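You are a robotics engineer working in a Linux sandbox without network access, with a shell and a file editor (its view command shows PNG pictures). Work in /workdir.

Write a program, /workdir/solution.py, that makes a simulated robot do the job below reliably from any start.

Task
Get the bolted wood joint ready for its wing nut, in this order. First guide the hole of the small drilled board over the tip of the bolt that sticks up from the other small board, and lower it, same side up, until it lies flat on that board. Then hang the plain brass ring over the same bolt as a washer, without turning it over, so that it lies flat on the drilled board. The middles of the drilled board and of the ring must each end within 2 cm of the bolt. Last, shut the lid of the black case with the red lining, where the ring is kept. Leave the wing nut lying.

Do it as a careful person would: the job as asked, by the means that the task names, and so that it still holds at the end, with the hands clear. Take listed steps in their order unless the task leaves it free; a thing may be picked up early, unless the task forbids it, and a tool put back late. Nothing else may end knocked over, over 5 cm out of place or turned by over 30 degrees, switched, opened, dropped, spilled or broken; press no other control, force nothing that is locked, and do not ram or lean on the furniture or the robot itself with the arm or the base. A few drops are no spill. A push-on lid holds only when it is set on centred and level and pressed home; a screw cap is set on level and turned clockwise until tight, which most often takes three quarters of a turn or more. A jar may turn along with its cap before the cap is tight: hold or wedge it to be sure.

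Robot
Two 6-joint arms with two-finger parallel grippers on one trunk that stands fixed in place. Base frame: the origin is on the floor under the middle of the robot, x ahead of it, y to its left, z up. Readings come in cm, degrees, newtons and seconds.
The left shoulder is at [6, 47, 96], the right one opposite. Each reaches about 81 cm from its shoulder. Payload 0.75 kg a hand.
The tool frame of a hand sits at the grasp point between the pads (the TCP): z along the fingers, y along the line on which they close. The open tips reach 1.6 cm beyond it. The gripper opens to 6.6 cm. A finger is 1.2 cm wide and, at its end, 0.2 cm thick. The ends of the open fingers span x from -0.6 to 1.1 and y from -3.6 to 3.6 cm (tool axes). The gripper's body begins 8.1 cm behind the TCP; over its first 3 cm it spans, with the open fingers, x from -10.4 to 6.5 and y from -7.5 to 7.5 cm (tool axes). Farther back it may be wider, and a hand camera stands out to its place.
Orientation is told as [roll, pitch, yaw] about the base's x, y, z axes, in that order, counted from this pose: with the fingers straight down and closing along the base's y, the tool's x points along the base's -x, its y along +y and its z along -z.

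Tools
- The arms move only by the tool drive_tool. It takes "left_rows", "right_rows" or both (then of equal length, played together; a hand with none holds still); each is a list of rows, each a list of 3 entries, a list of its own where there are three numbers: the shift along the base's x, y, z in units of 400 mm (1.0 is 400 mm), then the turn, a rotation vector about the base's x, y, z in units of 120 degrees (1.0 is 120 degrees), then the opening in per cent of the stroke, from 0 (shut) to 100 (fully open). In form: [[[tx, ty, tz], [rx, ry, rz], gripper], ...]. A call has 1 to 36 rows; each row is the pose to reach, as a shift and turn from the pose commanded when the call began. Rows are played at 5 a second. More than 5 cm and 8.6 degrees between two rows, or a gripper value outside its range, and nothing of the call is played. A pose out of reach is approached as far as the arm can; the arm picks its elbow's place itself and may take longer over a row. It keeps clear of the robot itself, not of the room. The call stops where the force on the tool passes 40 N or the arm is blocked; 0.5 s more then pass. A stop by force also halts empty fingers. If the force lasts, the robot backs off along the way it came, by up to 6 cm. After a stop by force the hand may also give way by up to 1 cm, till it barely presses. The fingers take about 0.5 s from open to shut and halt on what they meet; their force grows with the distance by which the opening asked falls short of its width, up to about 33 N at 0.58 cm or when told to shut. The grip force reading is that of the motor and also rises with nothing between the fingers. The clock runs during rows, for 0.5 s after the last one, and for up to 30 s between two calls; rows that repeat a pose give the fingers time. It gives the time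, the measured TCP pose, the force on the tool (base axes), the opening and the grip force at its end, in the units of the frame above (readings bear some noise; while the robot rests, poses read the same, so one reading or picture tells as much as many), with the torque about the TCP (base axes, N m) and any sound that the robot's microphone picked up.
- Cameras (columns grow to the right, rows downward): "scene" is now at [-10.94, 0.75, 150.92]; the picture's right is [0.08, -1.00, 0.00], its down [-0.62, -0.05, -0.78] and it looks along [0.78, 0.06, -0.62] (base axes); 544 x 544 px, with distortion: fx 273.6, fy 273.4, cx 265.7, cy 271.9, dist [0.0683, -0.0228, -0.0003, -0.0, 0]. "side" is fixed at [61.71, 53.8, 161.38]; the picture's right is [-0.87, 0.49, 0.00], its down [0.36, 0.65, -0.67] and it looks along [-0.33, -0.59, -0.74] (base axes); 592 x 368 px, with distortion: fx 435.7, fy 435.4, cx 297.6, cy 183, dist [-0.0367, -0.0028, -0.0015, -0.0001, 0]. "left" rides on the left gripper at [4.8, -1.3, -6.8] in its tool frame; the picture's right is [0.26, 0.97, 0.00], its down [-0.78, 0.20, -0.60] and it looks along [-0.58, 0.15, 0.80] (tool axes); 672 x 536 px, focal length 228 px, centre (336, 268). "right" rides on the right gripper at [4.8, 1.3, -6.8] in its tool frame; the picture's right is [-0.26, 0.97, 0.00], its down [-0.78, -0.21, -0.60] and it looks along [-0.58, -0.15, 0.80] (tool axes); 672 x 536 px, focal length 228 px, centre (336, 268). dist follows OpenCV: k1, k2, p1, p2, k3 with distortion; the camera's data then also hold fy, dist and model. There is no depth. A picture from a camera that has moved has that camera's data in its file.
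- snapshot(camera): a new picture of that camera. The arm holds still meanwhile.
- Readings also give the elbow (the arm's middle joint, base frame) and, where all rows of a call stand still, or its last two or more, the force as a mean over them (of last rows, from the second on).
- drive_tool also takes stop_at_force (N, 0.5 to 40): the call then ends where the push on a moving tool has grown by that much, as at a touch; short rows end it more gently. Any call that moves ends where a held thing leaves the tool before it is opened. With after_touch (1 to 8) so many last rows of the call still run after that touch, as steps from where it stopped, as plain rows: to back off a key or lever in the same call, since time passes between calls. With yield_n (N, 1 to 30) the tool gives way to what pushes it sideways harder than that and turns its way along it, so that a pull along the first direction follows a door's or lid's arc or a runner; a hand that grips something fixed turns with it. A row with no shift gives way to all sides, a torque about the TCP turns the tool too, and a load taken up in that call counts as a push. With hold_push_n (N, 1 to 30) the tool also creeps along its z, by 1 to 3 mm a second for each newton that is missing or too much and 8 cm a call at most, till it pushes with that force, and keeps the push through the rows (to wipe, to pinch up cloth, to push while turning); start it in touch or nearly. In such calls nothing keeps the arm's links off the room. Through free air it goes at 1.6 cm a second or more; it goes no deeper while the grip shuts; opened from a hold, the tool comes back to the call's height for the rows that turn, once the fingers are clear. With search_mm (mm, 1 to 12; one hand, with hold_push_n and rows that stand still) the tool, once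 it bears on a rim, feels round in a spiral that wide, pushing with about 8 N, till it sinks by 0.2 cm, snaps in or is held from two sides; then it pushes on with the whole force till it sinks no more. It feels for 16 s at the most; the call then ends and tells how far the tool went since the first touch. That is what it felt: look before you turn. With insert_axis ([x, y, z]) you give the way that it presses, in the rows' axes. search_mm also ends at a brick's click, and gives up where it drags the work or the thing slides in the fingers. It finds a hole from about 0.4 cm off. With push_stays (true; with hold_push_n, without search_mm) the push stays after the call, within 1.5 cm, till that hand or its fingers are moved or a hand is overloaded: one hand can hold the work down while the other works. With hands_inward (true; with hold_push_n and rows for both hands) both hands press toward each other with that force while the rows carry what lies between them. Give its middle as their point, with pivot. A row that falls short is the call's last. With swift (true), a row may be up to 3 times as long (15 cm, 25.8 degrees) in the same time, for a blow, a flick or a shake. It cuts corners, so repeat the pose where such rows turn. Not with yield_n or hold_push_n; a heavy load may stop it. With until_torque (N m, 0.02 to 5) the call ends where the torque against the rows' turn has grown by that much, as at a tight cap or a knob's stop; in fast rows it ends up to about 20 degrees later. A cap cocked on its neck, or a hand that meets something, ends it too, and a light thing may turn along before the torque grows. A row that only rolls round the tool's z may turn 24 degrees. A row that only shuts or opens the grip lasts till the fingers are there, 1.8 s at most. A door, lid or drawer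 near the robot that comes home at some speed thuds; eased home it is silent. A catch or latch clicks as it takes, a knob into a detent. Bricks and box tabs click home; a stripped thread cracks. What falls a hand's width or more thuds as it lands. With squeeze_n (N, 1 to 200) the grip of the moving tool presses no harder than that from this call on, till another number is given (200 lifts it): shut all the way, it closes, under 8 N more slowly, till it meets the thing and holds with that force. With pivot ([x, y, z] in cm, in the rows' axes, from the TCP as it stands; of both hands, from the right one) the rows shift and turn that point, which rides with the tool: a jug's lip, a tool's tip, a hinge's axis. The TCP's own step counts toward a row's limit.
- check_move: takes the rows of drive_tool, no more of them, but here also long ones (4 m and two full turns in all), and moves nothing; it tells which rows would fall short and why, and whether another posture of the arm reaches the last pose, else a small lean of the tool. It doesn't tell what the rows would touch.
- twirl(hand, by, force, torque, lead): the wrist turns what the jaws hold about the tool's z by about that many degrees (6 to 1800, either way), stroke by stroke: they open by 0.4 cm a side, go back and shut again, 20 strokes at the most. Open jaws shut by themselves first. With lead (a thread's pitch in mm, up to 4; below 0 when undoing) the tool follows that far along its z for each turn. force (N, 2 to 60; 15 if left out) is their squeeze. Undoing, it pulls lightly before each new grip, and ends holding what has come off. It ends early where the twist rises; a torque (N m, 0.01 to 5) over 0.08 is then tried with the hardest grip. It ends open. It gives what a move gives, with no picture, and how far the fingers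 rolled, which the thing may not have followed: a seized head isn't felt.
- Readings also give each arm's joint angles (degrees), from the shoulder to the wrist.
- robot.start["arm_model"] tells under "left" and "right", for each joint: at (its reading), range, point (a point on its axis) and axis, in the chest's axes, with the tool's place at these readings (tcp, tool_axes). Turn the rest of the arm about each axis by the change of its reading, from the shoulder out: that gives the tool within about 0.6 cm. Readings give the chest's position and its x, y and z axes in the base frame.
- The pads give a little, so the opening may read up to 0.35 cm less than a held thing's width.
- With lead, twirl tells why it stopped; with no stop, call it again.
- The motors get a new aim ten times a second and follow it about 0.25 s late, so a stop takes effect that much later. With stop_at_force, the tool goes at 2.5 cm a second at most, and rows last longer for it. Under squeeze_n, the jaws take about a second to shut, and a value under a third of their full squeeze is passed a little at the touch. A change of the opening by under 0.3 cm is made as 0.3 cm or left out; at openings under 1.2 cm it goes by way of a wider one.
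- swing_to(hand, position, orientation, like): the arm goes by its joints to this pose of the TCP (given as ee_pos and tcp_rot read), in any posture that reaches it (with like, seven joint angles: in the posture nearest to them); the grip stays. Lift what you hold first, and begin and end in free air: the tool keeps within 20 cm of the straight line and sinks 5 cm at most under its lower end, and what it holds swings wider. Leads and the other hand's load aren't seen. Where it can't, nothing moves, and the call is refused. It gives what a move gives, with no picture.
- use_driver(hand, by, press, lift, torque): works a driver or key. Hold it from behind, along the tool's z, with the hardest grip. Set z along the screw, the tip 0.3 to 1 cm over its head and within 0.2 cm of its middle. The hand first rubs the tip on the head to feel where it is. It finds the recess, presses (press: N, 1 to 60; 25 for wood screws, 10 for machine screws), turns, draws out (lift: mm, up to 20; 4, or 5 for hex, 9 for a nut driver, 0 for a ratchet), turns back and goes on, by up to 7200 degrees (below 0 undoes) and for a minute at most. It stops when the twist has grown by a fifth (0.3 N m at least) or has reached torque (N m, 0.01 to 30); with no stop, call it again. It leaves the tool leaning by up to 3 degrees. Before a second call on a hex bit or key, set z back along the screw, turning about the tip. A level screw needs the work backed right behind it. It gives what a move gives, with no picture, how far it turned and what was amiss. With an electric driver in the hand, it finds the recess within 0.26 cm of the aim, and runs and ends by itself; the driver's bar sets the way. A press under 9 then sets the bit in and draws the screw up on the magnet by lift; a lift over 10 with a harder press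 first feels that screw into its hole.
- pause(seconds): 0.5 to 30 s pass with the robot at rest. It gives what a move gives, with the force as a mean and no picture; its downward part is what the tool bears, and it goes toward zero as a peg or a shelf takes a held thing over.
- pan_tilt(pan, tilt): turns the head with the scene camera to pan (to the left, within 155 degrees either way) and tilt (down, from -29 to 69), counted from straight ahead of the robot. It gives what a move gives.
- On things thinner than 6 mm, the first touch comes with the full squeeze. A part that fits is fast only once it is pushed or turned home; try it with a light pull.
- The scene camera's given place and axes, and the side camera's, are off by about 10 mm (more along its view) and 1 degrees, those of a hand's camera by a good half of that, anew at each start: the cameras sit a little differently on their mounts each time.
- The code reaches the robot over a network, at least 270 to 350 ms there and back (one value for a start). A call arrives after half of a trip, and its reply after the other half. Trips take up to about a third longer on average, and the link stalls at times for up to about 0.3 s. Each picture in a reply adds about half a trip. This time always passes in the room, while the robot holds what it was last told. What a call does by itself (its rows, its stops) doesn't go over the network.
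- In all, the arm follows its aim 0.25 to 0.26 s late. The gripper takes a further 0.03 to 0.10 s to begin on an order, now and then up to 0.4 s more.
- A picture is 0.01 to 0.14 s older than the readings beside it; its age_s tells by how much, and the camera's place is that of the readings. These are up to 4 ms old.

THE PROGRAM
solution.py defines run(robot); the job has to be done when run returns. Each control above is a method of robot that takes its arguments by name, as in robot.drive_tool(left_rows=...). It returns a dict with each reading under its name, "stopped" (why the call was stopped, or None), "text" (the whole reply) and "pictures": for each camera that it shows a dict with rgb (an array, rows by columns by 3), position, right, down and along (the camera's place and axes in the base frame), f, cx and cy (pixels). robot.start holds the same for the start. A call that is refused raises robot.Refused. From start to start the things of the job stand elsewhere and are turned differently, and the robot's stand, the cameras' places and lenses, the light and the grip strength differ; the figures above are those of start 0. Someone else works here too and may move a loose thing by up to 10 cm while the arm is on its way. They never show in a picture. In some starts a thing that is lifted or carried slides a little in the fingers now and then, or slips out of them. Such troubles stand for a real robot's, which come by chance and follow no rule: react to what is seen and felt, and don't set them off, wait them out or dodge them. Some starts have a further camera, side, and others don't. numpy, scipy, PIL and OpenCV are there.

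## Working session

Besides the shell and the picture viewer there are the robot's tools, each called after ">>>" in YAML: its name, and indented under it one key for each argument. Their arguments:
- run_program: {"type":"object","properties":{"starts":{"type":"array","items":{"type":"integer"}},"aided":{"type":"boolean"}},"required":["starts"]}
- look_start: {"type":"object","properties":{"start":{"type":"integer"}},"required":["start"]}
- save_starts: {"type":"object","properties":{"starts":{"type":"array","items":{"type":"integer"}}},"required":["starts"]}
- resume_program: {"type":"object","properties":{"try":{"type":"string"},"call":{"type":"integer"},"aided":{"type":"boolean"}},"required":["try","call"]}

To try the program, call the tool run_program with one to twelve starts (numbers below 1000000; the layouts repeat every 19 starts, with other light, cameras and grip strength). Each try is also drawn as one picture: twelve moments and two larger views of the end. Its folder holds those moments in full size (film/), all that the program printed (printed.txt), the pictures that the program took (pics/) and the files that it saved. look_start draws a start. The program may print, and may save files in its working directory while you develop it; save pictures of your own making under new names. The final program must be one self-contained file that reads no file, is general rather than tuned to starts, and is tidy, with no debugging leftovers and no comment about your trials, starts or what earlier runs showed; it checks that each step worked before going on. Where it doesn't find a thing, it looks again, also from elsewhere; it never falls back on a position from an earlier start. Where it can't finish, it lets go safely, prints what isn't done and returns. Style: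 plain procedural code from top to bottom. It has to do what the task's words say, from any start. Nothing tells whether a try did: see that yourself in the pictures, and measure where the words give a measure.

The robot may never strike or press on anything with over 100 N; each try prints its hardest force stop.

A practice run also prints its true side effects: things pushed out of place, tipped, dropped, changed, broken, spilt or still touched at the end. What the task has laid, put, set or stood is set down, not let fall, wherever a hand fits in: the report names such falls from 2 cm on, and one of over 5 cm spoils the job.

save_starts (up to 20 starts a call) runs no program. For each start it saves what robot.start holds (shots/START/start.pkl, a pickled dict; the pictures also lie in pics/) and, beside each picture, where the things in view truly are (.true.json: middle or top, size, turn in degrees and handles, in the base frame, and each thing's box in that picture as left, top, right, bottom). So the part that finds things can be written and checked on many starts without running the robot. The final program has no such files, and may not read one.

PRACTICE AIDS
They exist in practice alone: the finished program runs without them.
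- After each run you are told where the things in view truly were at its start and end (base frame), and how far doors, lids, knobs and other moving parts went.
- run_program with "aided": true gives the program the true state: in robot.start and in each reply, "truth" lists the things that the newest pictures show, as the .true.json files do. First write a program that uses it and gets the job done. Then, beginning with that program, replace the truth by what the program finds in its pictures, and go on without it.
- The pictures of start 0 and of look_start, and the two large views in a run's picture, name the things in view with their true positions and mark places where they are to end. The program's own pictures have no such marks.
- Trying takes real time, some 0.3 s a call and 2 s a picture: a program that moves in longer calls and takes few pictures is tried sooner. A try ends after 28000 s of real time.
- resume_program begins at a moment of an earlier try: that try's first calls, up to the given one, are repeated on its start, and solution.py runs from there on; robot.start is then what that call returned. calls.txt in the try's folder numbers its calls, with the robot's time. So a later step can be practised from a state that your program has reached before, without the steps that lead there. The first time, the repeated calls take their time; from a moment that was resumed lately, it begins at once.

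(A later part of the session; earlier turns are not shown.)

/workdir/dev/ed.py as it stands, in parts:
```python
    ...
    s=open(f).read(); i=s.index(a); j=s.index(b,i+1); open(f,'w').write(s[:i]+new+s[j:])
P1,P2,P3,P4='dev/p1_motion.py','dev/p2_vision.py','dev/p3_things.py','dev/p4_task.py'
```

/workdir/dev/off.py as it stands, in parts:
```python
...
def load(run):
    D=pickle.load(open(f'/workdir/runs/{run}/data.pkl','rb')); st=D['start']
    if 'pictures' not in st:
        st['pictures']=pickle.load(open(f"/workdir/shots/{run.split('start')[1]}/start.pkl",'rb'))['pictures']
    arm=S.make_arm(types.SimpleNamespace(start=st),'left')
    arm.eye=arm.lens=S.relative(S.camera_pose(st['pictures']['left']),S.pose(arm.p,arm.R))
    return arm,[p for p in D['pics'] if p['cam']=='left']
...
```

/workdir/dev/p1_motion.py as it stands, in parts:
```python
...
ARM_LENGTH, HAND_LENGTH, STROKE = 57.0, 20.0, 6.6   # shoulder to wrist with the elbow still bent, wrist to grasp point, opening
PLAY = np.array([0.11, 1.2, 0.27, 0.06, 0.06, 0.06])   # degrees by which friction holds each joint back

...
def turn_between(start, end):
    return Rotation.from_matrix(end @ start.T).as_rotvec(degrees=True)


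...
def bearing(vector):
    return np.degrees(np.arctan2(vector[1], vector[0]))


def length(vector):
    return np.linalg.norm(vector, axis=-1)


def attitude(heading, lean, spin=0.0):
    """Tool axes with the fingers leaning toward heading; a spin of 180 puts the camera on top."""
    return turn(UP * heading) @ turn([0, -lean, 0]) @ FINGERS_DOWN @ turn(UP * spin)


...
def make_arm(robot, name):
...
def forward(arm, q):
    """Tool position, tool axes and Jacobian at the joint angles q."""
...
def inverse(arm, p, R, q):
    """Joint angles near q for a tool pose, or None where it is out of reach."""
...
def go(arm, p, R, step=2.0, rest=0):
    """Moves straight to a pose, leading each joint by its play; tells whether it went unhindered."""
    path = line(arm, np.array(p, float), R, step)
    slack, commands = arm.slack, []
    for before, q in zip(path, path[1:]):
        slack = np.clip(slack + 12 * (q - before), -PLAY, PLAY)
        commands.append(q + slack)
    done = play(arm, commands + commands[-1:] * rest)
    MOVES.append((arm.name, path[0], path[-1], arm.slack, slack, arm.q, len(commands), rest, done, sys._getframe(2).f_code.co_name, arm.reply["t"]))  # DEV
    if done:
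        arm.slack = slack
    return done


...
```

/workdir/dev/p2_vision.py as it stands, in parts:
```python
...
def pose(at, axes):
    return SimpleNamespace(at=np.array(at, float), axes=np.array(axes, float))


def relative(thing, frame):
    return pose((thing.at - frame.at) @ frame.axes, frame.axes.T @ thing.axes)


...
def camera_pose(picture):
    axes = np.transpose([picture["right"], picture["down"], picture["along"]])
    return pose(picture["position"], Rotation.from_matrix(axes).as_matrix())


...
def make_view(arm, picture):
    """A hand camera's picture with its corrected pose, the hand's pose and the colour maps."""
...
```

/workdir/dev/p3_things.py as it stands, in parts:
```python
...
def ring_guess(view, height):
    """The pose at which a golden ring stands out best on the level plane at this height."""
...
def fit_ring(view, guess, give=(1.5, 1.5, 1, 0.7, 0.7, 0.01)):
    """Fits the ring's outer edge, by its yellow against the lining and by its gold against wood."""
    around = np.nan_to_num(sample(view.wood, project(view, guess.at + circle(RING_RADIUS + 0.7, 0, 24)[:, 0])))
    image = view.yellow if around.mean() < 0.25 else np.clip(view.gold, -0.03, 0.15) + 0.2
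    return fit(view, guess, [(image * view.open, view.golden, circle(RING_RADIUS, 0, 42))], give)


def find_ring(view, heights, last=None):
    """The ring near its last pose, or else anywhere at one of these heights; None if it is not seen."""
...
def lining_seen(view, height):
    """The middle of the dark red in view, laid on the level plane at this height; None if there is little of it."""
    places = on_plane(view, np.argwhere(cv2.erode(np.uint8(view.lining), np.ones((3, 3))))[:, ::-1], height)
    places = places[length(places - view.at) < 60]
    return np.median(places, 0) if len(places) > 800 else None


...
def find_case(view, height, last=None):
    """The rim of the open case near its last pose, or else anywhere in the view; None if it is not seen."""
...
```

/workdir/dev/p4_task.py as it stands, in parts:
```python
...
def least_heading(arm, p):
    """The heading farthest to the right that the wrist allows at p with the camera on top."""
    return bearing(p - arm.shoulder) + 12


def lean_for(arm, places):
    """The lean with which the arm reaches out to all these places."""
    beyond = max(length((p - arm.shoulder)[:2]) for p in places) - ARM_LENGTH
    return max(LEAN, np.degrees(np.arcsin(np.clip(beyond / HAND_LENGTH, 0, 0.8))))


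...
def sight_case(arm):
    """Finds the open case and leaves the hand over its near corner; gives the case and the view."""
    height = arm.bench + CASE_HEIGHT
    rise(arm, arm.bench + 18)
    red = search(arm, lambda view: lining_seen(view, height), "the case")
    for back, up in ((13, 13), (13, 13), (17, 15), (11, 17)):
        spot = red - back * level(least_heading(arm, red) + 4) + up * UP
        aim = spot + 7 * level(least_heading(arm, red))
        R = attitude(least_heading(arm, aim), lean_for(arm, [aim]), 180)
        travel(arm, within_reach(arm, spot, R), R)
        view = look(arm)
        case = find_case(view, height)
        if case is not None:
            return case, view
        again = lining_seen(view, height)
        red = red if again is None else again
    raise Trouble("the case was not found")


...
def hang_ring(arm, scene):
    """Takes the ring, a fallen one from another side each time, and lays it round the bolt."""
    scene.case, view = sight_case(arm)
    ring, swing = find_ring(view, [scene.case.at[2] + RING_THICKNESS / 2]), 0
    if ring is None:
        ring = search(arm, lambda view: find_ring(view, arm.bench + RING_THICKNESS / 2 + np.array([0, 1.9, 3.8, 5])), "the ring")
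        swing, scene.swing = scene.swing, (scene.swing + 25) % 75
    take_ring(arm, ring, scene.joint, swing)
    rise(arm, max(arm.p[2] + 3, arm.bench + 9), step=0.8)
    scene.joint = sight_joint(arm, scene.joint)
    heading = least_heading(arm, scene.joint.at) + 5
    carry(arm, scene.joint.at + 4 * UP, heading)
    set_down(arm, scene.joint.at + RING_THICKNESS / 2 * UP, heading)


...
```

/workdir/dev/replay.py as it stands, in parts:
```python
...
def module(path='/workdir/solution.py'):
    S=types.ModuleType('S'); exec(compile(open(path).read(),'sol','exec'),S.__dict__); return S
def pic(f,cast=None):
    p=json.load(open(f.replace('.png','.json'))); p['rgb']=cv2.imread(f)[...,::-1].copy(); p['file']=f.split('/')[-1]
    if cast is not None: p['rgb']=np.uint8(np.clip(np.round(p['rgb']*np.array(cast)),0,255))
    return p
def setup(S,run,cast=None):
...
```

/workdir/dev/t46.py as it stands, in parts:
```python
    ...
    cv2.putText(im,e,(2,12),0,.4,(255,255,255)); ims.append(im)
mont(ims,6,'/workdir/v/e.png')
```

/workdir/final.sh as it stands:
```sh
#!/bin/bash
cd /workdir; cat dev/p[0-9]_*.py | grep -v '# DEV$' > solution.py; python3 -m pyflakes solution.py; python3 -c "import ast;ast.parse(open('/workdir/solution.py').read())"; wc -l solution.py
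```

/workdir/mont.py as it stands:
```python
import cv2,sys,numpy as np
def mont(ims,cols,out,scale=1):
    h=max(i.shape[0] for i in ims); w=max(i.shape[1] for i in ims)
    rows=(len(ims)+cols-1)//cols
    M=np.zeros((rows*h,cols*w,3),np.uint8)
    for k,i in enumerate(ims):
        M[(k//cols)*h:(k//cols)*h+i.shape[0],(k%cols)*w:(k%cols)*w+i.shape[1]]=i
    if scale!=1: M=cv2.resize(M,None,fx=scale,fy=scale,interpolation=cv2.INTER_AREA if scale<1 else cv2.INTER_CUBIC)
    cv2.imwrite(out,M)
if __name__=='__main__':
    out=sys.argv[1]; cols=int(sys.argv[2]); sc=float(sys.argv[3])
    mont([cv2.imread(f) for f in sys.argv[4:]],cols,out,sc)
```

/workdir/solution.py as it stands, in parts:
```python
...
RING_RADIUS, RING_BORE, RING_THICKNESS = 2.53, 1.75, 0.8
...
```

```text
truly, at the end (base frame, cm): drilled board middle [42.5, 2.9, 82.8], turned -105.0 degrees; board with bolt middle [42.5, 3.0, 83.1], turned 176.0 degrees; brass ring middle [42.8, 3.0, 84.2], turned -74.0 degrees; red-lined case lid middle [41.9, -14.9, 86.2], turned to -0.0 degrees (shut 0.0, open 104.0); buffing pad middle [37.8, -10.4, 82.9], turned -89.0 degrees; cleaner spray trigger middle [41.7, -30.1, 102.6], turned to -0.0 degrees (shut 0.0, open 22.0); red-lined case middle [42.0, -14.9, 82.5], turned -92.0 degrees; coiled black cable middle [43.8, -18.5, 81.6]; cleaner spray bottle middle [39.3, -32.8, 93.5], turned -132.0 degrees; weed control spray trigger middle [50.9, -29.5, 102.6], turned to -0.0 degrees (shut 0.0, open 22.0); weed control spray bottle middle [48.5, -32.2, 93.5], turned -132.0 degrees; small screwdriver middle [52.7, 31.2, 82.0], turned -2.0 degrees; wing nut middle [57.0, 13.0, 81.0], turned -90.0 degrees; pliers handle middle [48.7, 33.6, 80.4], turned to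 0.0 degrees (shut 0.0, open 30.0); pliers middle [48.5, 35.5, 80.4], turned -12.0 degrees; bent chrome tube middle [57.6, 30.3, 81.1], turned -106.0 degrees
truly, parts that move: red-lined case lid turns from 0 (shut) to 104 (open) degrees: 104 at the start, -0 to 104 on the way, -0 at the end; cleaner spray trigger turns from 0 (shut) to 22 (open) degrees: -0 at the start, -0 to -0 on the way, -0 at the end; weed control spray trigger turns from 0 (shut) to 22 (open) degrees: -0 at the start, -0 to -0 on the way, -0 at the end; smoked plastic case lid turns from 0 (shut) to 100 (open) degrees: -0 at the start, -0 to -0 on the way, -0 at the end; pliers handle turns from 0 (shut) to 30 (open) degrees: 0 at the start, 0 to 0 on the way, 0 at the end; parts organiser lid turns from 0 (shut) to 92 (open) degrees: -0 at the start, -0 to -0 on the way, -0 at the end; clear storage box lid turns from 0 (shut) to 100 (open) degrees: -0 at the start, -0 to -0 on the way, -0 at the end

start 131: the program ran to its end; ended at 180 s after 100 calls; force stops 0; side effects: none; picture: runs/047_start131/film.png
truly, at the start (base frame, cm): drilled board middle [45.7, 23.2, 80.9], turned -90.0 degrees; board with bolt middle [51.9, 5.9, 83.1], turned -123.0 degrees; brass ring middle [42.9, -10.3, 85.4], turned -90.0 degrees; red-lined case lid middle [57.7, -15.4, 92.2], turned to 104.0 degrees (shut 0.0, open 104.0); cleaner spray trigger middle [46.7, -30.1, 102.6], turned to -0.0 degrees (shut 0.0, open 22.0); weed control spray trigger middle [55.9, -29.5, 102.6], turned to -0.0 degrees (shut 0.0, open 22.0); cleaner spray bottle middle [44.3, -32.8, 93.5], turned -132.0 degrees; buffing pad middle [42.9, -10.3, 82.9], turned -90.0 degrees; red-lined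 case middle [47.0, -14.8, 82.5], turned -93.0 degrees; coiled black cable middle [48.8, -18.4, 81.6]; weed control spray bottle middle [53.5, -32.2, 93.5], turned -132.0 degrees; glue bottle cap middle [35.8, -48.3, 91.1], turned -150.0 degrees; glue bottle middle [35.8, -48.3, 86.2], turned -150.0 degrees; putty tin middle [46.3, -53.5, 90.8], turned -150.0 degrees; smoked plastic case lid middle [74.9, -12.1, 104.3], turned to -0.0 degrees (shut 0.0, open 100.0)
truly, at the end (base frame, cm): drilled board middle [52.0, 6.1, 82.8], turned -121.0 degrees; board with bolt middle [51.9, 6.2, 83.1], turned -122.0 degrees; brass ring middle [52.3, 6.0, 84.2], turned -70.0 degrees; red-lined case lid middle [47.0, -14.8, 86.2], turned to -0.0 degrees (shut 0.0, open 104.0); buffing pad middle [42.9, -10.3, 82.9], turned -90.0 degrees; cleaner spray trigger middle [46.7, -30.1, 102.6], turned to -0.0 degrees (shut 0.0, open 22.0); red-lined case middle [47.1, -14.8, 82.5], turned -93.0 degrees; coiled black cable middle [48.8, -18.4, 81.6]; weed control spray trigger middle [55.9, -29.5, 102.6], turned to -0.0 degrees (shut 0.0, open 22.0); cleaner spray bottle middle [44.3, -32.8, 93.5], turned -132.0 degrees; weed control spray bottle middle [53.5, -32.2, 93.5], turned -132.0 degrees; small screwdriver middle [57.7, 31.2, 82.0], turned -2.0 degrees; wing nut middle [62.0, 13.0, 81.0], turned -90.0 degrees; pliers handle middle [53.7, 33.6, 80.4], turned to 0.0 degrees (shut 0.0, open 30.0); pliers middle [53.5, 35.5, 80.4], turned -12.0 degrees; bent chrome tube middle [62.6, 30.3, 81.1], turned -106.0 degrees
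truly, parts that move: red-lined case lid turns from 0 (shut) to 104 (open) degrees: 104 at the start, -0 to 104 on the way, -0 at the end; cleaner spray trigger turns from 0 (shut) to 22 (open) degrees: -0 at the start, -0 to -0 on the way, -0 at the end; weed control spray trigger turns from 0 (shut) to 22 (open) degrees: -0 at the start, -0 to -0 on the way, -0 at the end; smoked plastic case lid turns from 0 (shut) to 100 (open) degrees: -0 at the start, -0 to -0 on the way, -0 at the end; pliers handle turns from 0 (shut) to 30 (open) degrees: 0 at the start, 0 to 0 on the way, 0 at the end; oilstone box lid turns from 0 (shut) to 108 (open) degrees: 108 at the start, 108 to 108 on the way, 108 at the end; parts organiser lid turns from 0 (shut) to 92 (open) degrees: -0 at the start, -0 to -0 on the way, -0 at the end; clear storage box lid turns from 0 (shut) to 100 (open) degrees: -0 at the start, -0 to -0 on the way, -0 at the end

start 132: the program ran to its end; ended at 301 s after 180 calls; force stops 0; side effects: none; picture: runs/047_start132/film.png
truly, at the start (base frame, cm): drilled board middle [46.2, 18.5, 80.9], turned -90.0 degrees; board with bolt middle [47.5, 3.0, 83.1], turned 84.0 degrees; brass ring middle [42.9, -15.3, 85.4], turned -90.0 degrees; red-lined case lid middle [57.7, -20.4, 92.2], turned to 104.0 degrees (shut 0.0, open 104.0); cleaner spray trigger middle [46.7, -35.1, 102.6], turned to -0.0 degrees (shut 0.0, open 22.0); buffing pad middle [42.9, -15.3, 82.9], turned -90.0 degrees; weed control spray trigger middle [55.9, -34.5, 102.6], turned to -0.0 degrees (shut 0.0, open 22.0); cleaner spray bottle middle [44.3, -37.8, 93.5], turned -132.0 degrees; red-lined case middle [47.0, -19.8, 82.5], turned -93.0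 degrees; coiled black cable middle [48.8, -23.4, 81.6]; weed control spray bottle middle [53.5, -37.2, 93.5], turned -132.0 degrees; glue bottle cap middle [35.8, -53.3, 91.1], turned -150.0 degrees; glue bottle middle [35.8, -53.3, 86.2], turned -150.0 degrees; small screwdriver middle [57.7, 26.2, 82.0], turned -2.0 degrees; wing nut middle [62.0, 8.0, 81.0], turned -90.0 degrees
truly, at the end (base frame, cm): drilled board middle [47.5, 2.9, 82.8], turned -110.0 degrees; board with bolt middle [47.5, 3.0, 83.1], turned 84.0 degrees; brass ring middle [46.9, 3.1, 84.2], turned -74.0 degrees; red-lined case lid middle [46.9, -19.8, 86.2], turned to -0.0 degrees (shut 0.0, open 104.0); buffing pad middle [42.8, -15.4, 82.9], turned -89.0 degrees; cleaner spray trigger middle [46.7, -35.1, 102.6], turned to -0.0 degrees (shut 0.0, open 22.0); red-lined case middle [46.9, -19.8, 82.5], turned -93.0 degrees; coiled black cable middle [48.7, -23.5, 81.6]; cleaner spray bottle middle [44.3, -37.8, 93.5], turned -132.0 degrees; weed control spray trigger middle [55.9, -34.5, 102.6], turned to -0.0 degrees (shut 0.0, open 22.0); weed control spray bottle middle [53.5, -37.2, 93.5], turned -132.0 degrees; small screwdriver middle [57.7, 26.2, 82.0], turned -2.0 degrees; wing nut middle [62.0, 8.0, 81.0], turned -90.0 degrees; pliers handle middle [53.7, 28.6, 80.4], turned to 0.0 degrees (shut 0.0, open 30.0); pliers middle [53.5, 30.5, 80.4], turned -12.0 degrees; bent chrome tube middle [62.6, 25.3, 81.1], turned -106.0 degrees
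truly, parts that move: red-lined case lid turns from 0 (shut) to 104 (open) degrees: 104 at the start, -0 to 104 on the way, -0 at the end; cleaner spray trigger turns from 0 (shut) to 22 (open) degrees: -0 at the start, -0 to -0 on the way, -0 at the end; weed control spray trigger turns from 0 (shut) to 22 (open) degrees: -0 at the start, -0 to -0 on the way, -0 at the end; pliers handle turns from 0 (shut) to 30 (open) degrees: 0 at the start, 0 to 0 on the way, 0 at the end; parts organiser lid turns from 0 (shut) to 92 (open) degrees: -0 at the start, -0 to -0 on the way, -0 at the end; smoked plastic case lid turns from 0 (shut) to 100 (open) degrees: -0 at the start, -0 to -0 on the way, -0 at the end; clear storage box lid turns from 0 (shut) to 100 (open) degrees: -0 at the start, -0 to -0 on the way, -0 at the end
hang_ring: row 1 steps farther than a row can; nothing moved
check_ring: the ring is not round the bolt
hang_ring: row 1 steps farther than a row can; nothing moved
check_ring: the ring is not round the bolt
hang_ring: the left arm does not reach [41.4, -14.4, 90.0]
check_ring: the ring is not round the bolt
hang_ring: the left arm does not reach [41.3, -15.0, 90.0]
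check_ring: the ring is not round the bolt

start 133: the program ran to its end; ended at 159 s after 91 calls; force stops 0; side effects: none; picture: runs/047_start133/film.png
truly, at the start (base frame, cm): drilled board middle [39.1, 24.4, 80.9], turned -90.0 degrees; board with bolt middle [44.4, 6.4, 83.1], turned 22.0 degrees; brass ring middle [37.9, -10.3, 85.4], turned -90.0 degrees; red-lined case lid middle [52.7, -15.4, 92.2], turned to 104.0 degrees (shut 0.0, open 104.0); cleaner spray trigger middle [41.7, -30.1, 102.6], turned to -0.0 degrees (shut 0.0, open 22.0); buffing pad middle [37.9, -10.3, 82.9], turned -90.0 degrees; weed control spray trigger middle [50.9, -29.5, 102.6], turned to -0.0 degrees (shut 0.0, open 22.0); cleaner spray bottle middle [39.3, -32.8, 93.5], turned -132.0 degrees; red-lined case middle [42.0, -14.8, 82.5], turned -93.0 degrees; coiled black cable middle [43.8, -18.4, 81.6]; weed control spray bottle middle [48.5, -32.2, 93.5], turned -132.0 degrees; glue bottle cap middle [30.8, -48.3, 91.1], turned -150.0 degrees; wing nut middle [57.0, 13.0, 81.0], turned -90.0 degrees; small screwdriver middle [52.7, 31.2, 82.0], turned -2.0 degrees; 30 mm bolt middle [59.6, 3.0, 80.9], turned -75.0 degrees; smoked plastic case lid middle [69.9, -12.2, 104.3], turned to -0.0 degrees (shut 0.0, open 100.0)
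truly, at the end (base frame, cm): drilled board middle [44.5, 6.6, 82.8], turned -110.0 degrees; board with bolt middle [44.4, 6.6, 83.1], turned 22.0 degrees; brass ring middle [44.5, 6.5, 84.2], turned -70.0 degrees; red-lined case lid middle [42.0, -14.8, 86.2], turned to -0.0 degrees (shut 0.0, open 104.0); cleaner spray trigger middle [41.7, -30.1, 102.6], turned to -0.0 degrees (shut 0.0, open 22.0); buffing pad middle [37.9, -10.3, 82.9], turned -90.0 degrees; red-lined case middle [42.0, -14.8, 82.5], turned -93.0 degrees; coiled black cable middle [43.8, -18.4, 81.6]; weed control spray trigger middle [50.9, -29.5, 102.6], turned to -0.0 degrees (shut 0.0, open 22.0); cleaner spray bottle middle [39.3, -32.8, 93.5], turned -132.0 degrees; weed control spray bottle middle [48.5, -32.2, 93.5], turned -132.0 degrees; small screwdriver middle [52.7, 31.2, 82.0], turned -2.0 degrees; wing nut middle [57.0, 13.0, 81.0], turned -90.0 degrees; 50 mm bolt middle [59.9, -16.6, 80.9], turned -75.0 degrees; pliers handle middle [48.7, 33.6, 80.4], turned to 0.0 degrees (shut 0.0, open 30.0); 40 mm bolt middle [59.7, -6.8, 80.9], turned -75.0 degrees
truly, parts that move: red-lined case lid turns from 0 (shut) to 104 (open) degrees: 104 at the start, -0 to 104 on the way, -0 at the end; cleaner spray trigger turns from 0 (shut) to 22 (open) degrees: -0 at the start, -0 to -0 on the way, -0 at the end; weed control spray trigger turns from 0 (shut) to 22 (open) degrees: -0 at the start, -0 to -0 on the way, -0 at the end; smoked plastic case lid turns from 0 (shut) to 100 (open) degrees: -0 at the start, -0 to -0 on the way, -0 at the end; pliers handle turns from 0 (shut) to 30 (open) degrees: 0 at the start, 0 to 0 on the way, 0 at the end; clear storage box lid turns from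 0 (shut) to 100 (open) degrees: -0 at the start, -0 to -0 on the way, -0 at the end; parts organiser lid turns from 0 (shut) to 92 (open) degrees: -0 at the start, -0 to -0 on the way, -0 at the end

start 134: the program ran to its end; ended at 180 s after 102 calls; force stops 0; side effects: none; picture: runs/047_start134/film.png
truly, at the start (base frame, cm): drilled board middle [44.2, 20.6, 80.9], turned -90.0 degrees; board with bolt middle [49.9, 4.2, 83.1], turned -50.0 degrees; brass ring middle [42.9, -15.3, 85.4], turned -90.0 degrees; red-lined case lid middle [57.7, -20.4, 92.2], turned to 104.0 degrees (shut 0.0, open 104.0); cleaner spray trigger middle [46.7, -35.1, 102.6], turned to -0.0 degrees (shut 0.0, open 22.0); buffing pad middle [42.9, -15.3, 82.9], turned -90.0 degrees; weed control spray trigger middle [55.9, -34.5, 102.6], turned to -0.0 degrees (shut 0.0, open 22.0); cleaner spray bottle middle [44.3, -37.8, 93.5], turned -132.0 degrees; red-lined case middle [47.0, -19.8, 82.5], turned -93.0 degrees; coiled black cable middle [48.8, -23.4, 81.6]; weed control spray bottle middle [53.5, -37.2, 93.5], turned -132.0 degrees; glue bottle cap middle [35.8, -53.3, 91.1], turned -150.0 degrees; small screwdriver middle [57.7, 26.2, 82.0], turned -2.0 degrees; glue bottle middle [35.8, -53.3, 86.2], turned -150.0 degrees; pliers handle middle [53.7, 28.6, 80.4], turned to 0.0 degrees (shut 0.0, open 30.0)
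truly, at the end (base frame, cm): drilled board middle [50.0, 4.2, 82.8], turned -108.0 degrees; board with bolt middle [50.0, 4.2, 83.1], turned -50.0 degrees; brass ring middle [50.0, 5.0, 84.2], turned -70.0 degrees; red-lined case lid middle [46.9, -20.0, 86.2], turned to -0.0 degrees (shut 0.0, open 104.0); buffing pad middle [42.7, -15.7, 82.9], turned -90.0 degrees; cleaner spray trigger middle [46.7, -35.1, 102.6], turned to -0.0 degrees (shut 0.0, open 22.0); red-lined case middle [46.9, -20.0, 82.5], turned -92.0 degrees; coiled black cable middle [48.8, -23.7, 81.6]; cleaner spray bottle middle [44.3, -37.8, 93.5], turned -132.0 degrees; weed control spray trigger middle [55.9, -34.5, 102.6], turned to -0.0 degrees (shut 0.0, open 22.0); weed control spray bottle middle [53.5, -37.2, 93.5], turned -132.0 degrees; small screwdriver middle [57.7, 26.2, 82.0], turned -2.0 degrees; 50 mm bolt middle [64.9, -21.6, 80.9], turned -75.0 degrees; wing nut middle [62.0, 8.0, 81.0], turned -90.0 degrees; pliers handle middle [53.7, 28.6, 80.4], turned to 0.0 degrees (shut 0.0, open 30.0); 50 mm bolt middle [67.9, -21.4, 80.9], turned -115.0 degrees
truly, parts that move: red-lined case lid turns from 0 (shut) to 104 (open) degrees: 104 at the start, -0 to 104 on the way, -0 at the end; cleaner spray trigger turns from 0 (shut) to 22 (open) degrees: -0 at the start, -0 to -0 on the way, -0 at the end; weed control spray trigger turns from 0 (shut) to 22 (open) degrees: -0 at the start, -0 to -0 on the way, -0 at the end; pliers handle turns from 0 (shut) to 30 (open) degrees: 0 at the start, 0 to 0 on the way, 0 at the end; oilstone box lid turns from 0 (shut) to 108 (open) degrees: 108 at the start, 108 to 108 on the way, 108 at the end; smoked plastic case lid turns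 from 0 (shut) to 100 (open) degrees: -0 at the start, -0 to -0 on the way, -0 at the end; clear storage box lid turns from 0 (shut) to 100 (open) degrees: -0 at the start, -0 to -0 on the way, -0 at the end; parts organiser lid turns from 0 (shut) to 92 (open) degrees: -0 at the start, -0 to -0 on the way, -0 at the end

start 135: the program ran to its end; ended at 172 s after 94 calls; force stops 0; side effects: none; picture: runs/047_start135/film.png
truly, at the start (base frame, cm): drilled board middle [42.2, 16.3, 80.9], turned -90.0 degrees; board with bolt middle [39.2, 4.8, 83.1], turned 30.0 degrees; brass ring middle [37.9, -15.3, 85.4], turned -90.0 degrees; red-lined case lid middle [52.7, -20.4, 92.2], turned to 104.0 degrees (shut 0.0, open 104.0); cleaner spray trigger middle [41.7, -35.1, 102.6], turned to -0.0 degrees (shut 0.0, open 22.0); weed control spray trigger middle [50.9, -34.5, 102.6], turned to -0.0 degrees (shut 0.0, open 22.0); buffing pad middle [37.9, -15.3, 82.9], turned -90.0 degrees; cleaner spray bottle middle [39.3, -37.8, 93.5], turned -132.0 degrees; red-lined case middle [42.0, -19.8, 82.5], turned -93.0 degrees; coiled black cable middle [43.8, -23.4, 81.6]; weed control spray bottle middle [48.5, -37.2, 93.5], turned -132.0 degrees; smoked plastic case lid middle [69.9, -17.1, 104.3], turned to -0.0 degrees (shut 0.0, open 100.0); glue bottle cap middle [30.8, -53.3, 91.1], turned -150.0 degrees; smoked plastic case middle [70.0, -17.1, 101.0], turned -90.0 degrees; wing nut middle [57.0, 8.0, 81.0], turned -90.0 degrees; small screwdriver middle [52.7, 26.2, 82.0], turned -2.0 degrees
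truly, at the end (base frame, cm): drilled board middle [39.2, 4.9, 82.8], turned -114.0 degrees; board with bolt middle [39.2, 4.8, 83.1], turned 30.0 degrees; brass ring middle [39.3, 4.7, 84.2], turned -74.0 degrees; red-lined case lid middle [42.3, -19.9, 86.2], turned to -0.0 degrees (shut 0.0, open 104.0); cleaner spray trigger middle [41.7, -35.1, 102.6], turned to -0.0 degrees (shut 0.0, open 22.0); buffing pad middle [38.2, -15.5, 82.9], turned -90.0 degrees; red-lined case middle [42.4, -19.9, 82.5], turned -93.0 degrees; coiled black cable middle [44.1, -23.6, 81.6]; weed control spray trigger middle [50.9, -34.5, 102.6], turned to -0.0 degrees (shut 0.0, open 22.0); cleaner spray bottle middle [39.3, -37.8, 93.5], turned -132.0 degrees; weed control spray bottle middle [48.5, -37.2, 93.5], turned -132.0 degrees; small screwdriver middle [52.7, 26.2, 82.0], turned -2.0 degrees; wing nut middle [57.0, 8.0, 81.0], turned -90.0 degrees; pliers handle middle [48.7, 28.6, 80.4], turned to 0.0 degrees (shut 0.0, open 30.0); pliers middle [48.5, 30.5, 80.4], turned -12.0 degrees; smoked plastic case middle [70.0, -17.1, 101.0], turned -90.0 degrees
truly, parts that move: red-lined case lid turns from 0 (shut) to 104 (open) degrees: 104 at the start, -0 to 104 on the way, -0 at the end; cleaner spray trigger turns from 0 (shut) to 22 (open) degrees: -0 at the start, -0 to -0 on the way, -0 at the end; weed control spray trigger turns from 0 (shut) to 22 (open) degrees: -0 at the start, -0 to -0 on the way, -0 at the end; smoked plastic case lid turns from 0 (shut) to 100 (open) degrees: -0 at the start, -0 to -0 on the way, -0 at the end; pliers handle turns from 0 (shut) to 30 (open) degrees: 0 at the start, 0 to 0 on the way, 0 at the end; parts organiser lid turns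 from 0 (shut) to 92 (open) degrees: -0 at the start, -0 to -0 on the way, -0 at the end; clear storage box lid turns from 0 (shut) to 100 (open) degrees: -0 at the start, -0 to -0 on the way, -0 at the end

start 136: the program ran to its end; ended at 193 s after 115 calls; force stops 0; side effects: none; picture: runs/047_start136/film.png
truly, at the start (base frame, cm): drilled board middle [37.3, 19.0, 80.9], turned -90.0 degrees; board with bolt middle [39.6, 4.6, 83.1], turned -95.0 degrees; brass ring middle [37.9, -15.3, 85.4], turned -90.0 degrees; red-lined case lid middle [52.7, -20.4, 92.2], turned to 104.0 degrees (shut 0.0, open 104.0); cleaner spray trigger middle [41.7, -35.1, 102.6], turned to -0.0 degrees (shut 0.0, open 22.0); weed control spray trigger middle [50.9, -34.5, 102.6], turned to -0.0 degrees (shut 0.0, open 22.0); buffing pad middle [37.9, -15.3, 82.9], turned -90.0 degrees; cleaner spray bottle middle [39.3, -37.8, 93.5], turned -132.0 degrees; red-lined case middle [42.0, -19.8, 82.5], turned -93.0 degrees; coiled black cable middle [43.8, -23.4, 81.6]; weed control spray bottle middle [48.5, -37.2, 93.5], turned -132.0 degrees; glue bottle cap middle [30.8, -53.3, 91.1], turned -150.0 degrees; smoked plastic case lid middle [69.9, -17.1, 104.3], turned to -0.0 degrees (shut 0.0, open 100.0); smoked plastic case middle [70.0, -17.1, 101.0], turned -90.0 degrees; small screwdriver middle [52.7, 26.2, 82.0], turned -2.0 degrees; wing nut middle [57.0, 8.0, 81.0], turned -90.0 degrees
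truly, at the end (base frame, cm): drilled board middle [39.9, 4.6, 82.8], turned -116.0 degrees; board with bolt middle [39.8, 4.5, 83.1], turned -95.0 degrees; brass ring middle [40.2, 4.4, 84.2], turned -73.0 degrees; red-lined case lid middle [42.0, -19.8, 86.2], turned to -0.0 degrees (shut 0.0, open 104.0); buffing pad middle [38.0, -15.3, 82.9], turned -90.0 degrees; cleaner spray trigger middle [41.7, -35.1, 102.6], turned to -0.0 degrees (shut 0.0, open 22.0); red-lined case middle [42.1, -19.8, 82.5], turned -93.0 degrees; coiled black cable middle [43.9, -23.5, 81.6]; weed control spray trigger middle [50.9, -34.5, 102.6], turned to -0.0 degrees (shut 0.0, open 22.0); cleaner spray bottle middle [39.3, -37.8, 93.5], turned -132.0 degrees; weed control spray bottle middle [48.5, -37.2, 93.5], turned -132.0 degrees; small screwdriver middle [52.7, 26.2, 82.0], turned -2.0 degrees; 50 mm bolt middle [59.9, -21.6, 80.9], turned -75.0 degrees; wing nut middle [57.0, 8.0, 81.0], turned -90.0 degrees; pliers handle middle [48.7, 28.6, 80.4], turned to 0.0 degrees (shut 0.0, open 30.0); pliers middle [48.5, 30.5, 80.4], turned -12.0 degrees
truly, parts that move: red-lined case lid turns from 0 (shut) to 104 (open) degrees: 104 at the start, -0 to 104 on the way, -0 at the end; cleaner spray trigger turns from 0 (shut) to 22 (open) degrees: -0 at the start, -0 to -0 on the way, -0 at the end; weed control spray trigger turns from 0 (shut) to 22 (open) degrees: -0 at the start, -0 to -0 on the way, -0 at the end; smoked plastic case lid turns from 0 (shut) to 100 (open) degrees: -0 at the start, -0 to -0 on the way, -0 at the end; pliers handle turns from 0 (shut) to 30 (open) degrees: 0 at the start, 0 to 0 on the way, 0 at the end; oilstone box lid turns from 0 (shut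) to 108 (open) degrees: 108 at the start, 108 to 108 on the way, 108 at the end; clear storage box lid turns from 0 (shut) to 100 (open) degrees: -0 at the start, -0 to -0 on the way, -0 at the end; parts organiser lid turns from 0 (shut) to 92 (open) degrees: -0 at the start, -0 to -0 on the way, -0 at the end

start 137: the program ran to its end; ended at 184 s after 113 calls; force stops 0; side effects: none; picture: runs/047_start137/film.png
truly, at the start (base frame, cm): drilled board middle [41.4, 21.0, 80.9], turned -90.0 degrees; board with bolt middle [39.1, 6.2, 83.1], turned -84.0 degrees; brass ring middle [37.9, -15.3, 85.4], turned -90.0 degrees; red-lined case lid middle [52.7, -20.4, 92.2], turned to 104.0 degrees (shut 0.0, open 104.0); cleaner spray trigger middle [41.7, -35.1, 102.6], turned to -0.0 degrees (shut 0.0, open 22.0); weed control spray trigger middle [50.9, -34.5, 102.6], turned to -0.0 degrees (shut 0.0, open 22.0); buffing pad middle [37.9, -15.3, 82.9], turned -90.0 degrees; cleaner spray bottle middle [39.3, -37.8, 93.5], turned -132.0 degrees; red-lined case middle [42.0, -19.8, 82.5], turned -93.0 degrees; coiled black cable middle [43.8, -23.4, 81.6]; weed control spray bottle middle [48.5, -37.2, 93.5], turned -132.0 degrees; glue bottle cap middle [30.8, -53.3, 91.1], turned -150.0 degrees; smoked plastic case lid middle [69.9, -17.1, 104.3], turned to -0.0 degrees (shut 0.0, open 100.0); wing nut middle [57.0, 8.0, 81.0], turned -90.0 degrees; smoked plastic case middle [70.0, -17.1, 101.0], turned -90.0 degrees; small screwdriver middle [52.7, 26.2, 82.0], turned -2.0 degrees
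truly, at the end (base frame, cm): drilled board middle [39.1, 5.7, 82.8], turned -114.0 degrees; board with bolt middle [39.1, 5.8, 83.1], turned -85.0 degrees; brass ring middle [39.3, 5.6, 84.2], turned -70.0 degrees; red-lined case lid middle [41.8, -19.9, 86.2], turned to -0.0 degrees (shut 0.0, open 104.0); buffing pad middle [37.6, -15.5, 82.9], turned -89.0 degrees; cleaner spray trigger middle [41.7, -35.1, 102.6], turned to -0.0 degrees (shut 0.0, open 22.0); red-lined case middle [41.9, -19.9, 82.5], turned -92.0 degrees; coiled black cable middle [43.7, -23.5, 81.6]; cleaner spray bottle middle [39.3, -37.8, 93.5], turned -132.0 degrees; weed control spray bottle middle [48.5, -37.2, 93.5], turned -132.0 degrees; small screwdriver middle [52.7, 26.2, 82.0], turned -2.0 degrees; wing nut middle [57.0, 8.0, 81.0], turned -90.0 degrees; pliers handle middle [48.7, 28.6, 80.4], turned to 0.0 degrees (shut 0.0, open 30.0); pliers middle [48.5, 30.5, 80.4], turned -12.0 degrees; smoked plastic case middle [70.0, -17.1, 101.0], turned -90.0 degrees; smoked plastic case lid middle [69.9, -17.1, 104.3], turned to -0.0 degrees (shut 0.0, open 100.0)
truly, parts that move: red-lined case lid turns from 0 (shut) to 104 (open) degrees: 104 at the start, -0 to 104 on the way, -0 at the end; cleaner spray trigger turns from 0 (shut) to 22 (open) degrees: -0 at the start, -0 to -0 on the way, -0 at the end; weed control spray trigger turns from 0 (shut) to 22 (open) degrees: -0 at the start, -0 to -0 on the way, -0 at the end; smoked plastic case lid turns from 0 (shut) to 100 (open) degrees: -0 at the start, -0 to -0 on the way, -0 at the end; pliers handle turns from 0 (shut) to 30 (open) degrees: 0 at the start, 0 to 0 on the way, 0 at the end; oilstone box lid turns from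 0 (shut) to 108 (open) degrees: 108 at the start, 108 to 108 on the way, 108 at the end; parts organiser lid turns from 0 (shut) to 92 (open) degrees: -0 at the start, -0 to -0 on the way, -0 at the end; clear storage box lid turns from 0 (shut) to 100 (open) degrees: -0 at the start, -0 to -0 on the way, -0 at the end

start 138: the program ran to its end; ended at 198 s after 116 calls; force stops 0; side effects: none; picture: runs/047_start138/film.png
truly, at the start (base frame, cm): drilled board middle [35.3, 15.3, 80.9], turned -90.0 degrees; board with bolt middle [34.0, -1.9, 83.1], turned 5.0 degrees; brass ring middle [32.9, -15.3, 85.4], turned -90.0 degrees; red-lined case lid middle [47.7, -20.4, 92.2], turned to 104.0 degrees (shut 0.0, open 104.0); cleaner spray trigger middle [36.7, -35.1, 102.6], turned to -0.0 degrees (shut 0.0, open 22.0); weed control spray trigger middle [45.9, -34.5, 102.6], turned to -0.0 degrees (shut 0.0, open 22.0); cleaner spray bottle middle [34.3, -37.8, 93.5], turned -132.0 degrees; weed control spray bottle middle [43.5, -37.2, 93.5], turned -132.0 degrees; coiled black cable middle [38.8, -23.4, 81.6]; buffing pad middle [32.9, -15.3, 82.9], turned -90.0 degrees; red-lined case middle [37.0, -19.8, 82.5], turned -93.0 degrees; glue bottle cap middle [26.3, -53.1, 91.1], turned -152.0 degrees; smoked plastic case lid middle [64.9, -17.2, 104.3], turned to -0.0 degrees (shut 0.0, open 100.0); glue bottle middle [26.3, -53.1, 86.2], turned -152.0 degrees; smoked plastic case middle [65.0, -17.2, 101.0], turned -90.0 degrees; putty tin middle [36.6, -58.5, 90.8], turned -151.0 degrees
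truly, at the end (base frame, cm): drilled board middle [34.1, -2.0, 82.8], turned -105.0 degrees; board with bolt middle [34.0, -1.9, 83.1], turned 5.0 degrees; brass ring middle [34.3, -1.9, 84.2], turned -76.0 degrees; red-lined case lid middle [37.1, -19.8, 86.2], turned to -0.0 degrees (shut 0.0, open 104.0); cleaner spray trigger middle [36.7, -35.1, 102.6], turned to -0.0 degrees (shut 0.0, open 22.0); buffing pad middle [33.0, -15.3, 82.9], turned -90.0 degrees; red-lined case middle [37.1, -19.8, 82.5], turned -93.0 degrees; coiled black cable middle [38.9, -23.5, 81.6]; weed control spray trigger middle [45.9, -34.5, 102.6], turned to -0.0 degrees (shut 0.0, open 22.0); cleaner spray bottle middle [34.3, -37.8, 93.5], turned -132.0 degrees; weed control spray bottle middle [43.5, -37.2, 93.5], turned -132.0 degrees; small screwdriver middle [47.7, 26.2, 82.0], turned -2.0 degrees; wing nut middle [52.0, 8.0, 81.0], turned -90.0 degrees; pliers handle middle [43.7, 28.6, 80.4], turned to 0.0 degrees (shut 0.0, open 30.0); pliers middle [43.5, 30.5, 80.4], turned -12.0 degrees; smoked plastic case middle [65.0, -17.2, 101.0], turned -90.0 degrees
truly, parts that move: red-lined case lid turns from 0 (shut) to 104 (open) degrees: 104 at the start, -0 to 104 on the way, -0 at the end; cleaner spray trigger turns from 0 (shut) to 22 (open) degrees: -0 at the start, -0 to -0 on the way, -0 at the end; weed control spray trigger turns from 0 (shut) to 22 (open) degrees: -0 at the start, -0 to -0 on the way, -0 at the end; smoked plastic case lid turns from 0 (shut) to 100 (open) degrees: -0 at the start, -0 to -0 on the way, -0 at the end; pliers handle turns from 0 (shut) to 30 (open) degrees: 0 at the start, 0 to 0 on the way, 0 at the end; oilstone box lid turns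 from 0 (shut) to 108 (open) degrees: 108 at the start, 108 to 108 on the way, 108 at the end; parts organiser lid turns from 0 (shut) to 92 (open) degrees: -0 at the start, -0 to -0 on the way, -0 at the end; clear storage box lid turns from 0 (shut) to 100 (open) degrees: -0 at the start, -0 to -0 on the way, -0 at the end
```

```bash
cd /workdir && cat > dev/t48.py <<'E'
from replay import *
import os
S=module(); n=132
st=pickle.load(open('/workdir/shots/18/start.pkl','rb'))
arm=S.make_arm(types.SimpleNamespace(start=st),'left'); print(arm.limits.T)
eye=S.relative(S.camera_pose(st['pictures']['left']),S.pose(arm.p,arm.R)); q=arm.q
for f in sorted(glob.glob('/workdir/runs/047_start132/pics/*_left.json'))[1:]:
    c=S.camera_pose(json.load(open(f))); R=c.axes@eye.axes.T; p=c.at-R@eye.at
    lim=arm.limits; arm.limits=np.array([[-999,999]]*6); r=S.inverse(arm,p,R,q if int(os.path.basename(f)[:3])>8 else q*[1,1,1,1,1,0]+[0,0,0,0,0,-100]); arm.limits=lim
    if r is not None: q=r
    if p[1]<0: print(os.path.basename(f)[:3],p,'lean',round(np.degrees(np.arccos(-R[2,2])),1),'head',round(S.bearing(R[:,2])),r)
E
python3 dev/t48.py; sed -n 58,100p runs/047_start132/calls.txt | tr '\n' ';' | cut -c1-1200
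```

```text
[[-175. -104.    2. -175. -105. -175.]
 [ 175.   70.  178.  175.  126.  175.]]
056 [ 38.59 -15.45  98.23] lean 51.9 head -51 [  65.62   44.27   51.09  -19.82   35.16 -151.06]
077 [ 38.12 -15.27  98.29] lean 51.8 head -51 [  65.94   43.3    52.67  -20.24   34.82 -150.36]
078 [ 38.12 -15.28  98.33] lean 51.8 head -51 [  65.94   43.29   52.63  -20.24   34.83 -150.36]
099 [ 38.04 -15.24  97.63] lean 51.6 head -51 [  66.     43.42   53.64  -20.81   33.96 -149.85]
100 [ 38.03 -15.25  97.67] lean 51.7 head -51 [  66.01   43.39   53.64  -20.82   33.95 -149.84]
122 [ 38.08 -15.37  98.01] lean 51.6 head -51 [  66.09   43.74   52.33  -20.71   35.04 -149.9 ]
123 [ 38.07 -15.37  98.04] lean 51.6 head -51 [  66.1    43.71   52.33  -20.72   35.04 -149.89]
146 [ 38.01 -15.4   97.03] lean 50.9 head -51 [  66.08   44.35   52.69  -20.43   34.68 -150.2 ]
147 [ 38.01 -15.39  97.05] lean 50.9 head -51 [  66.08   44.32   52.72  -20.45   34.66 -150.18]
156 [ 41.93 -14.22  89.96] lean 46.9 head -49 [  62.18   52.01   49.86  -17.07   33.1  -153.37]
158 [ 42.65 -13.6   90.16] lean 46.5 head -49 [  61.4    51.59   50.11  -16.68   33.58 -153.39]
160 [ 42.49 -13.35  88.34] lean 46.7 head -49 [  61.44   51.9    53.18  -18.54   30.21 -151.32]
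162 [ 42.63 -13.6   86.24] lean 47.1 head -49 [  61.44   54.14   53.18  -20.15   27.71 -149.75]
58 92.6 s snapshot;59 96.2 s drive_tool;60 97.5 s drive_tool;61 97.8 s snapshot;62 98.4 s snapshot;63 100.7 s drive_tool;64 102.7 s drive_tool;65 104.3 s drive_tool;66 105.6 s drive_tool;67 109.0 s drive_tool;68 110.3 s drive_tool;69 110.6 s snapshot;70 112.9 s drive_tool;71 113.2 s snapshot;72 115.8 s drive_tool;73 116.2 s snapshot;74 118.2 s drive_tool;75 118.5 s snapshot;76 122.2 s drive_tool;77 123.4 s drive_tool;78 123.8 s snapshot;79 124.3 s snapshot;80 126.0 s drive_tool;81 130.5 s drive_tool;82 131.7 s drive_tool;83 132.0 s snapshot;84 133.9 s drive_tool;85 136.0 s drive_tool;86 137.2 s drive_tool;87 140.4 s drive_tool;88 141.7 s drive_tool;89 142.0 s snapshot;90 144.2 s drive_tool;91 144.5 s snapshot;92 147.2 s drive_tool;93 147.5 s snapshot;94 149.6 s drive_tool;95 149.9 s snapshot;96 153.5 s drive_tool;97 154.7 s drive_tool;98 155.1 s snapshot;99 155.6 s snapshot;100 157.3 s drive_tool;
```

```bash
cd /workdir && cat > dev/t49.py <<'E'
from replay import *
S=module(); arm,P=setup(S,'047_start132')
P=[pic(f) for f in sorted(glob.glob('/workdir/runs/047_start132/pics/*_left.png'))]
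P={p['file'][:3]:p for p in P}; K=list(P); ims=[]
for k in (K[K.index('056')-1],'056','077','099','146'):
    v=S.make_view(arm,P[k]); h=arm.bench+5
    case=S.find_case(v,h); print(k,v.hand.at,'red',S.lining_seen(v,h),'case',case and case.at)
    if case:
        g=S.ring_guess(v,case.at[2]+0.4); r=S.fit_ring(v,g); print('   guess',g.at,r.at,r.match,r.shown)
        r=S.find_ring(v,arm.bench+0.4+np.array([0,1.9,3.8,5])); print('   search',r and (r.at,r.match,r.shown))
    if k in ('056','077') or k<'056': ims.append(np.uint8(v.rgb[...,::-1]))
mont(ims,3,'/workdir/v/e.png',0.62)
E
python3 dev/t49.py
```

```text
052 [42.8   5.68 97.46] red [ 47.98 -23.92  84.65] case [ 46.73 -19.23  84.89]
   guess [ 42.69 -14.74  85.29] [ 42.64 -15.18  84.98] [0.95] [1.]
   search (array([ 42.64, -15.23,  84.94]), array([0.95]), array([1.]))
056 [ 38.59 -15.45  98.23] red [ 54.77 -20.33  84.65] case [ 47.81 -18.72  85.08]
   guess [ 43.68 -14.3   85.48] [ 43.86 -14.35  85.04] [0.92] [0.62]
   search (array([ 43.91, -14.4 ,  84.73]), array([0.92]), array([0.62]))
077 [ 38.12 -15.27  98.29] red [ 54.25 -20.2   84.65] case [ 47.85 -18.78  85.01]
   guess [ 43.77 -14.32  85.41] [ 43.86 -14.33  85.15] [0.92] [0.57]
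   search None
099 [ 38.04 -15.24  97.63] red [ 53.   -20.56  84.65] case [ 47.85 -18.75  85.06]
   guess [ 43.66 -14.34  85.46] [ 43.88 -14.35  84.96] [0.92] [0.57]
   search None
146 [ 38.01 -15.4   97.03] red [ 52.14 -20.69  84.65] case [ 47.8  -18.76  85.07]
   guess [ 43.65 -14.32  85.47] [ 43.8  -14.32  85.27] [0.91] [0.52]
   search None
```

View /workdir/v/e.png

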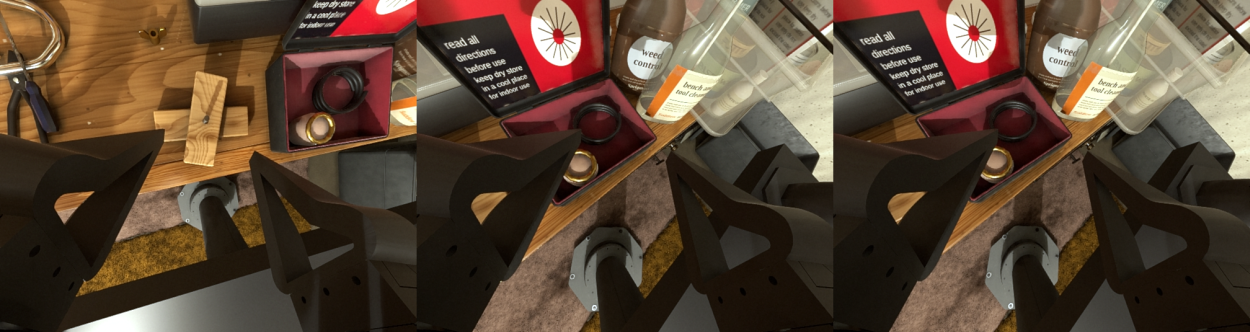

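```bash
cd /workdir && python3 - <<'E'
s=open('dev/p1_motion.py').read()
old='''        slack = np.clip(slack + 12 * (q - before), -PLAY, PLAY)
        commands.append(q + slack)
'''
new='''        last, slack = before + slack, np.clip(slack + 12 * (q - before), -PLAY, PLAY)
        if length(forward(arm, q + slack)[0] - forward(arm, last)[0]) > LONGEST_ROW:
            commands.append((last + q + slack) / 2)
        commands.append(q + slack)
'''
assert old in s; s=s.replace(old,new)
old="PLAY = np.array("
s=s.replace(old,"LONGEST_ROW = 4.5\n"+old,1)
open('dev/p1_motion.py','w').write(s)
s=open('dev/p4_task.py').read()
old="        R = attitude(least_heading(arm, aim), lean_for(arm, [aim]), 180)\n"
assert old in s; s=s.replace(old,"        R = attitude(least_heading(arm, aim), min(lean_for(arm, [aim]), 42), 180)\n")
old='''"the ring")
        swing, scene.swing'''
assert old in s; s=s.replace(old,'''"the ring")
    if ring.at[2] < scene.case.at[2] - RING_THICKNESS:
        swing, scene.swing''')
open('dev/p4_task.py','w').write(s)
E
./final.sh 2>/dev/null; diff solution.py dev/final_040.txt; cp solution.py dev/final_048.txt
cat > dev/t50.py <<'E'
from replay import *
for path in ('dev/final_040.txt','dev/final_048.txt'):
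    S=module('/workdir/'+path); st=pickle.load(open('/workdir/shots/18/start.pkl','rb'))
    arm=S.make_arm(types.SimpleNamespace(start=st),'left'); rng=np.random.default_rng(0); worst=[]
    def play(arm,commands,**k):
        F=[S.forward(arm,c) for c in [arm.q+arm.slack]+commands]
        worst.append((max(S.length(a[0]-b[0]) for a,b in zip(F,F[1:])),max(S.length(S.turn_between(a[1],b[1])) for a,b in zip(F,F[1:])))); return True
    S.play=play
    for i in range(400):
        arm.q=np.array([65.6,44.3,51.1,-19.8,35.2,-151.1])+rng.normal(0,1.5,6); arm.slack=S.PLAY*rng.choice([-1,1],6)
        try: S.go(arm,np.array([43,-14,90])+rng.normal(0,[1,1,4]),S.attitude(-49,49,180))
        except S.Trouble: pass
    w=np.array(worst); print(path,len(w),'longest row',w.max(0),'over 5 cm',(w[:,0]>5).sum())
E
python3 dev/t50.py
```

```text
1178 solution.py
20d19
< LONGEST_ROW = 4.5
141,143c140
<         last, slack = before + slack, np.clip(slack + 12 * (q - before), -PLAY, PLAY)
<         if length(forward(arm, q + slack)[0] - forward(arm, last)[0]) > LONGEST_ROW:
<             commands.append((last + q + slack) / 2)
---
>         slack = np.clip(slack + 12 * (q - before), -PLAY, PLAY)
999c996
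<         R = attitude(least_heading(arm, aim), min(lean_for(arm, [aim]), 42), 180)
---
>         R = attitude(least_heading(arm, aim), lean_for(arm, [aim]), 180)
1046d1042
<     if ring.at[2] < scene.case.at[2] - RING_THICKNESS:
dev/final_040.txt 400 longest row [5.36 5.31] over 5 cm 55
dev/final_048.txt 400 longest row [4.5  5.31] over 5 cm 0
```

```bash
cd /workdir && sed -i 's|    if ring.at\[2\] < scene.case.at\[2\] - RING_THICKNESS:|    if ring.at[2] < scene.case.at[2] - RING_THICKNESS / 2:|' dev/p4_task.py && ./final.sh 2>/dev/null; cp solution.py dev/final_048.txt; sed -n '/^def hang_ring/,/^def check_ring/p' solution.py
```

```text
1178 solution.py
def hang_ring(arm, scene):
    """Takes the ring, a fallen one from another side each time, and lays it round the bolt."""
    scene.case, view = sight_case(arm)
    ring, swing = find_ring(view, [scene.case.at[2] + RING_THICKNESS / 2]), 0
    if ring is None:
        ring = search(arm, lambda view: find_ring(view, arm.bench + RING_THICKNESS / 2 + np.array([0, 1.9, 3.8, 5])), "the ring")
    if ring.at[2] < scene.case.at[2] - RING_THICKNESS / 2:
        swing, scene.swing = scene.swing, (scene.swing + 25) % 75
    take_ring(arm, ring, scene.joint, swing)
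    rise(arm, max(arm.p[2] + 3, arm.bench + 9), step=0.8)
    scene.joint = sight_joint(arm, scene.joint)
    heading = least_heading(arm, scene.joint.at) + 5
    carry(arm, scene.joint.at + 4 * UP, heading)
    set_down(arm, scene.joint.at + RING_THICKNESS / 2 * UP, heading)


def check_ring(arm, scene):
```

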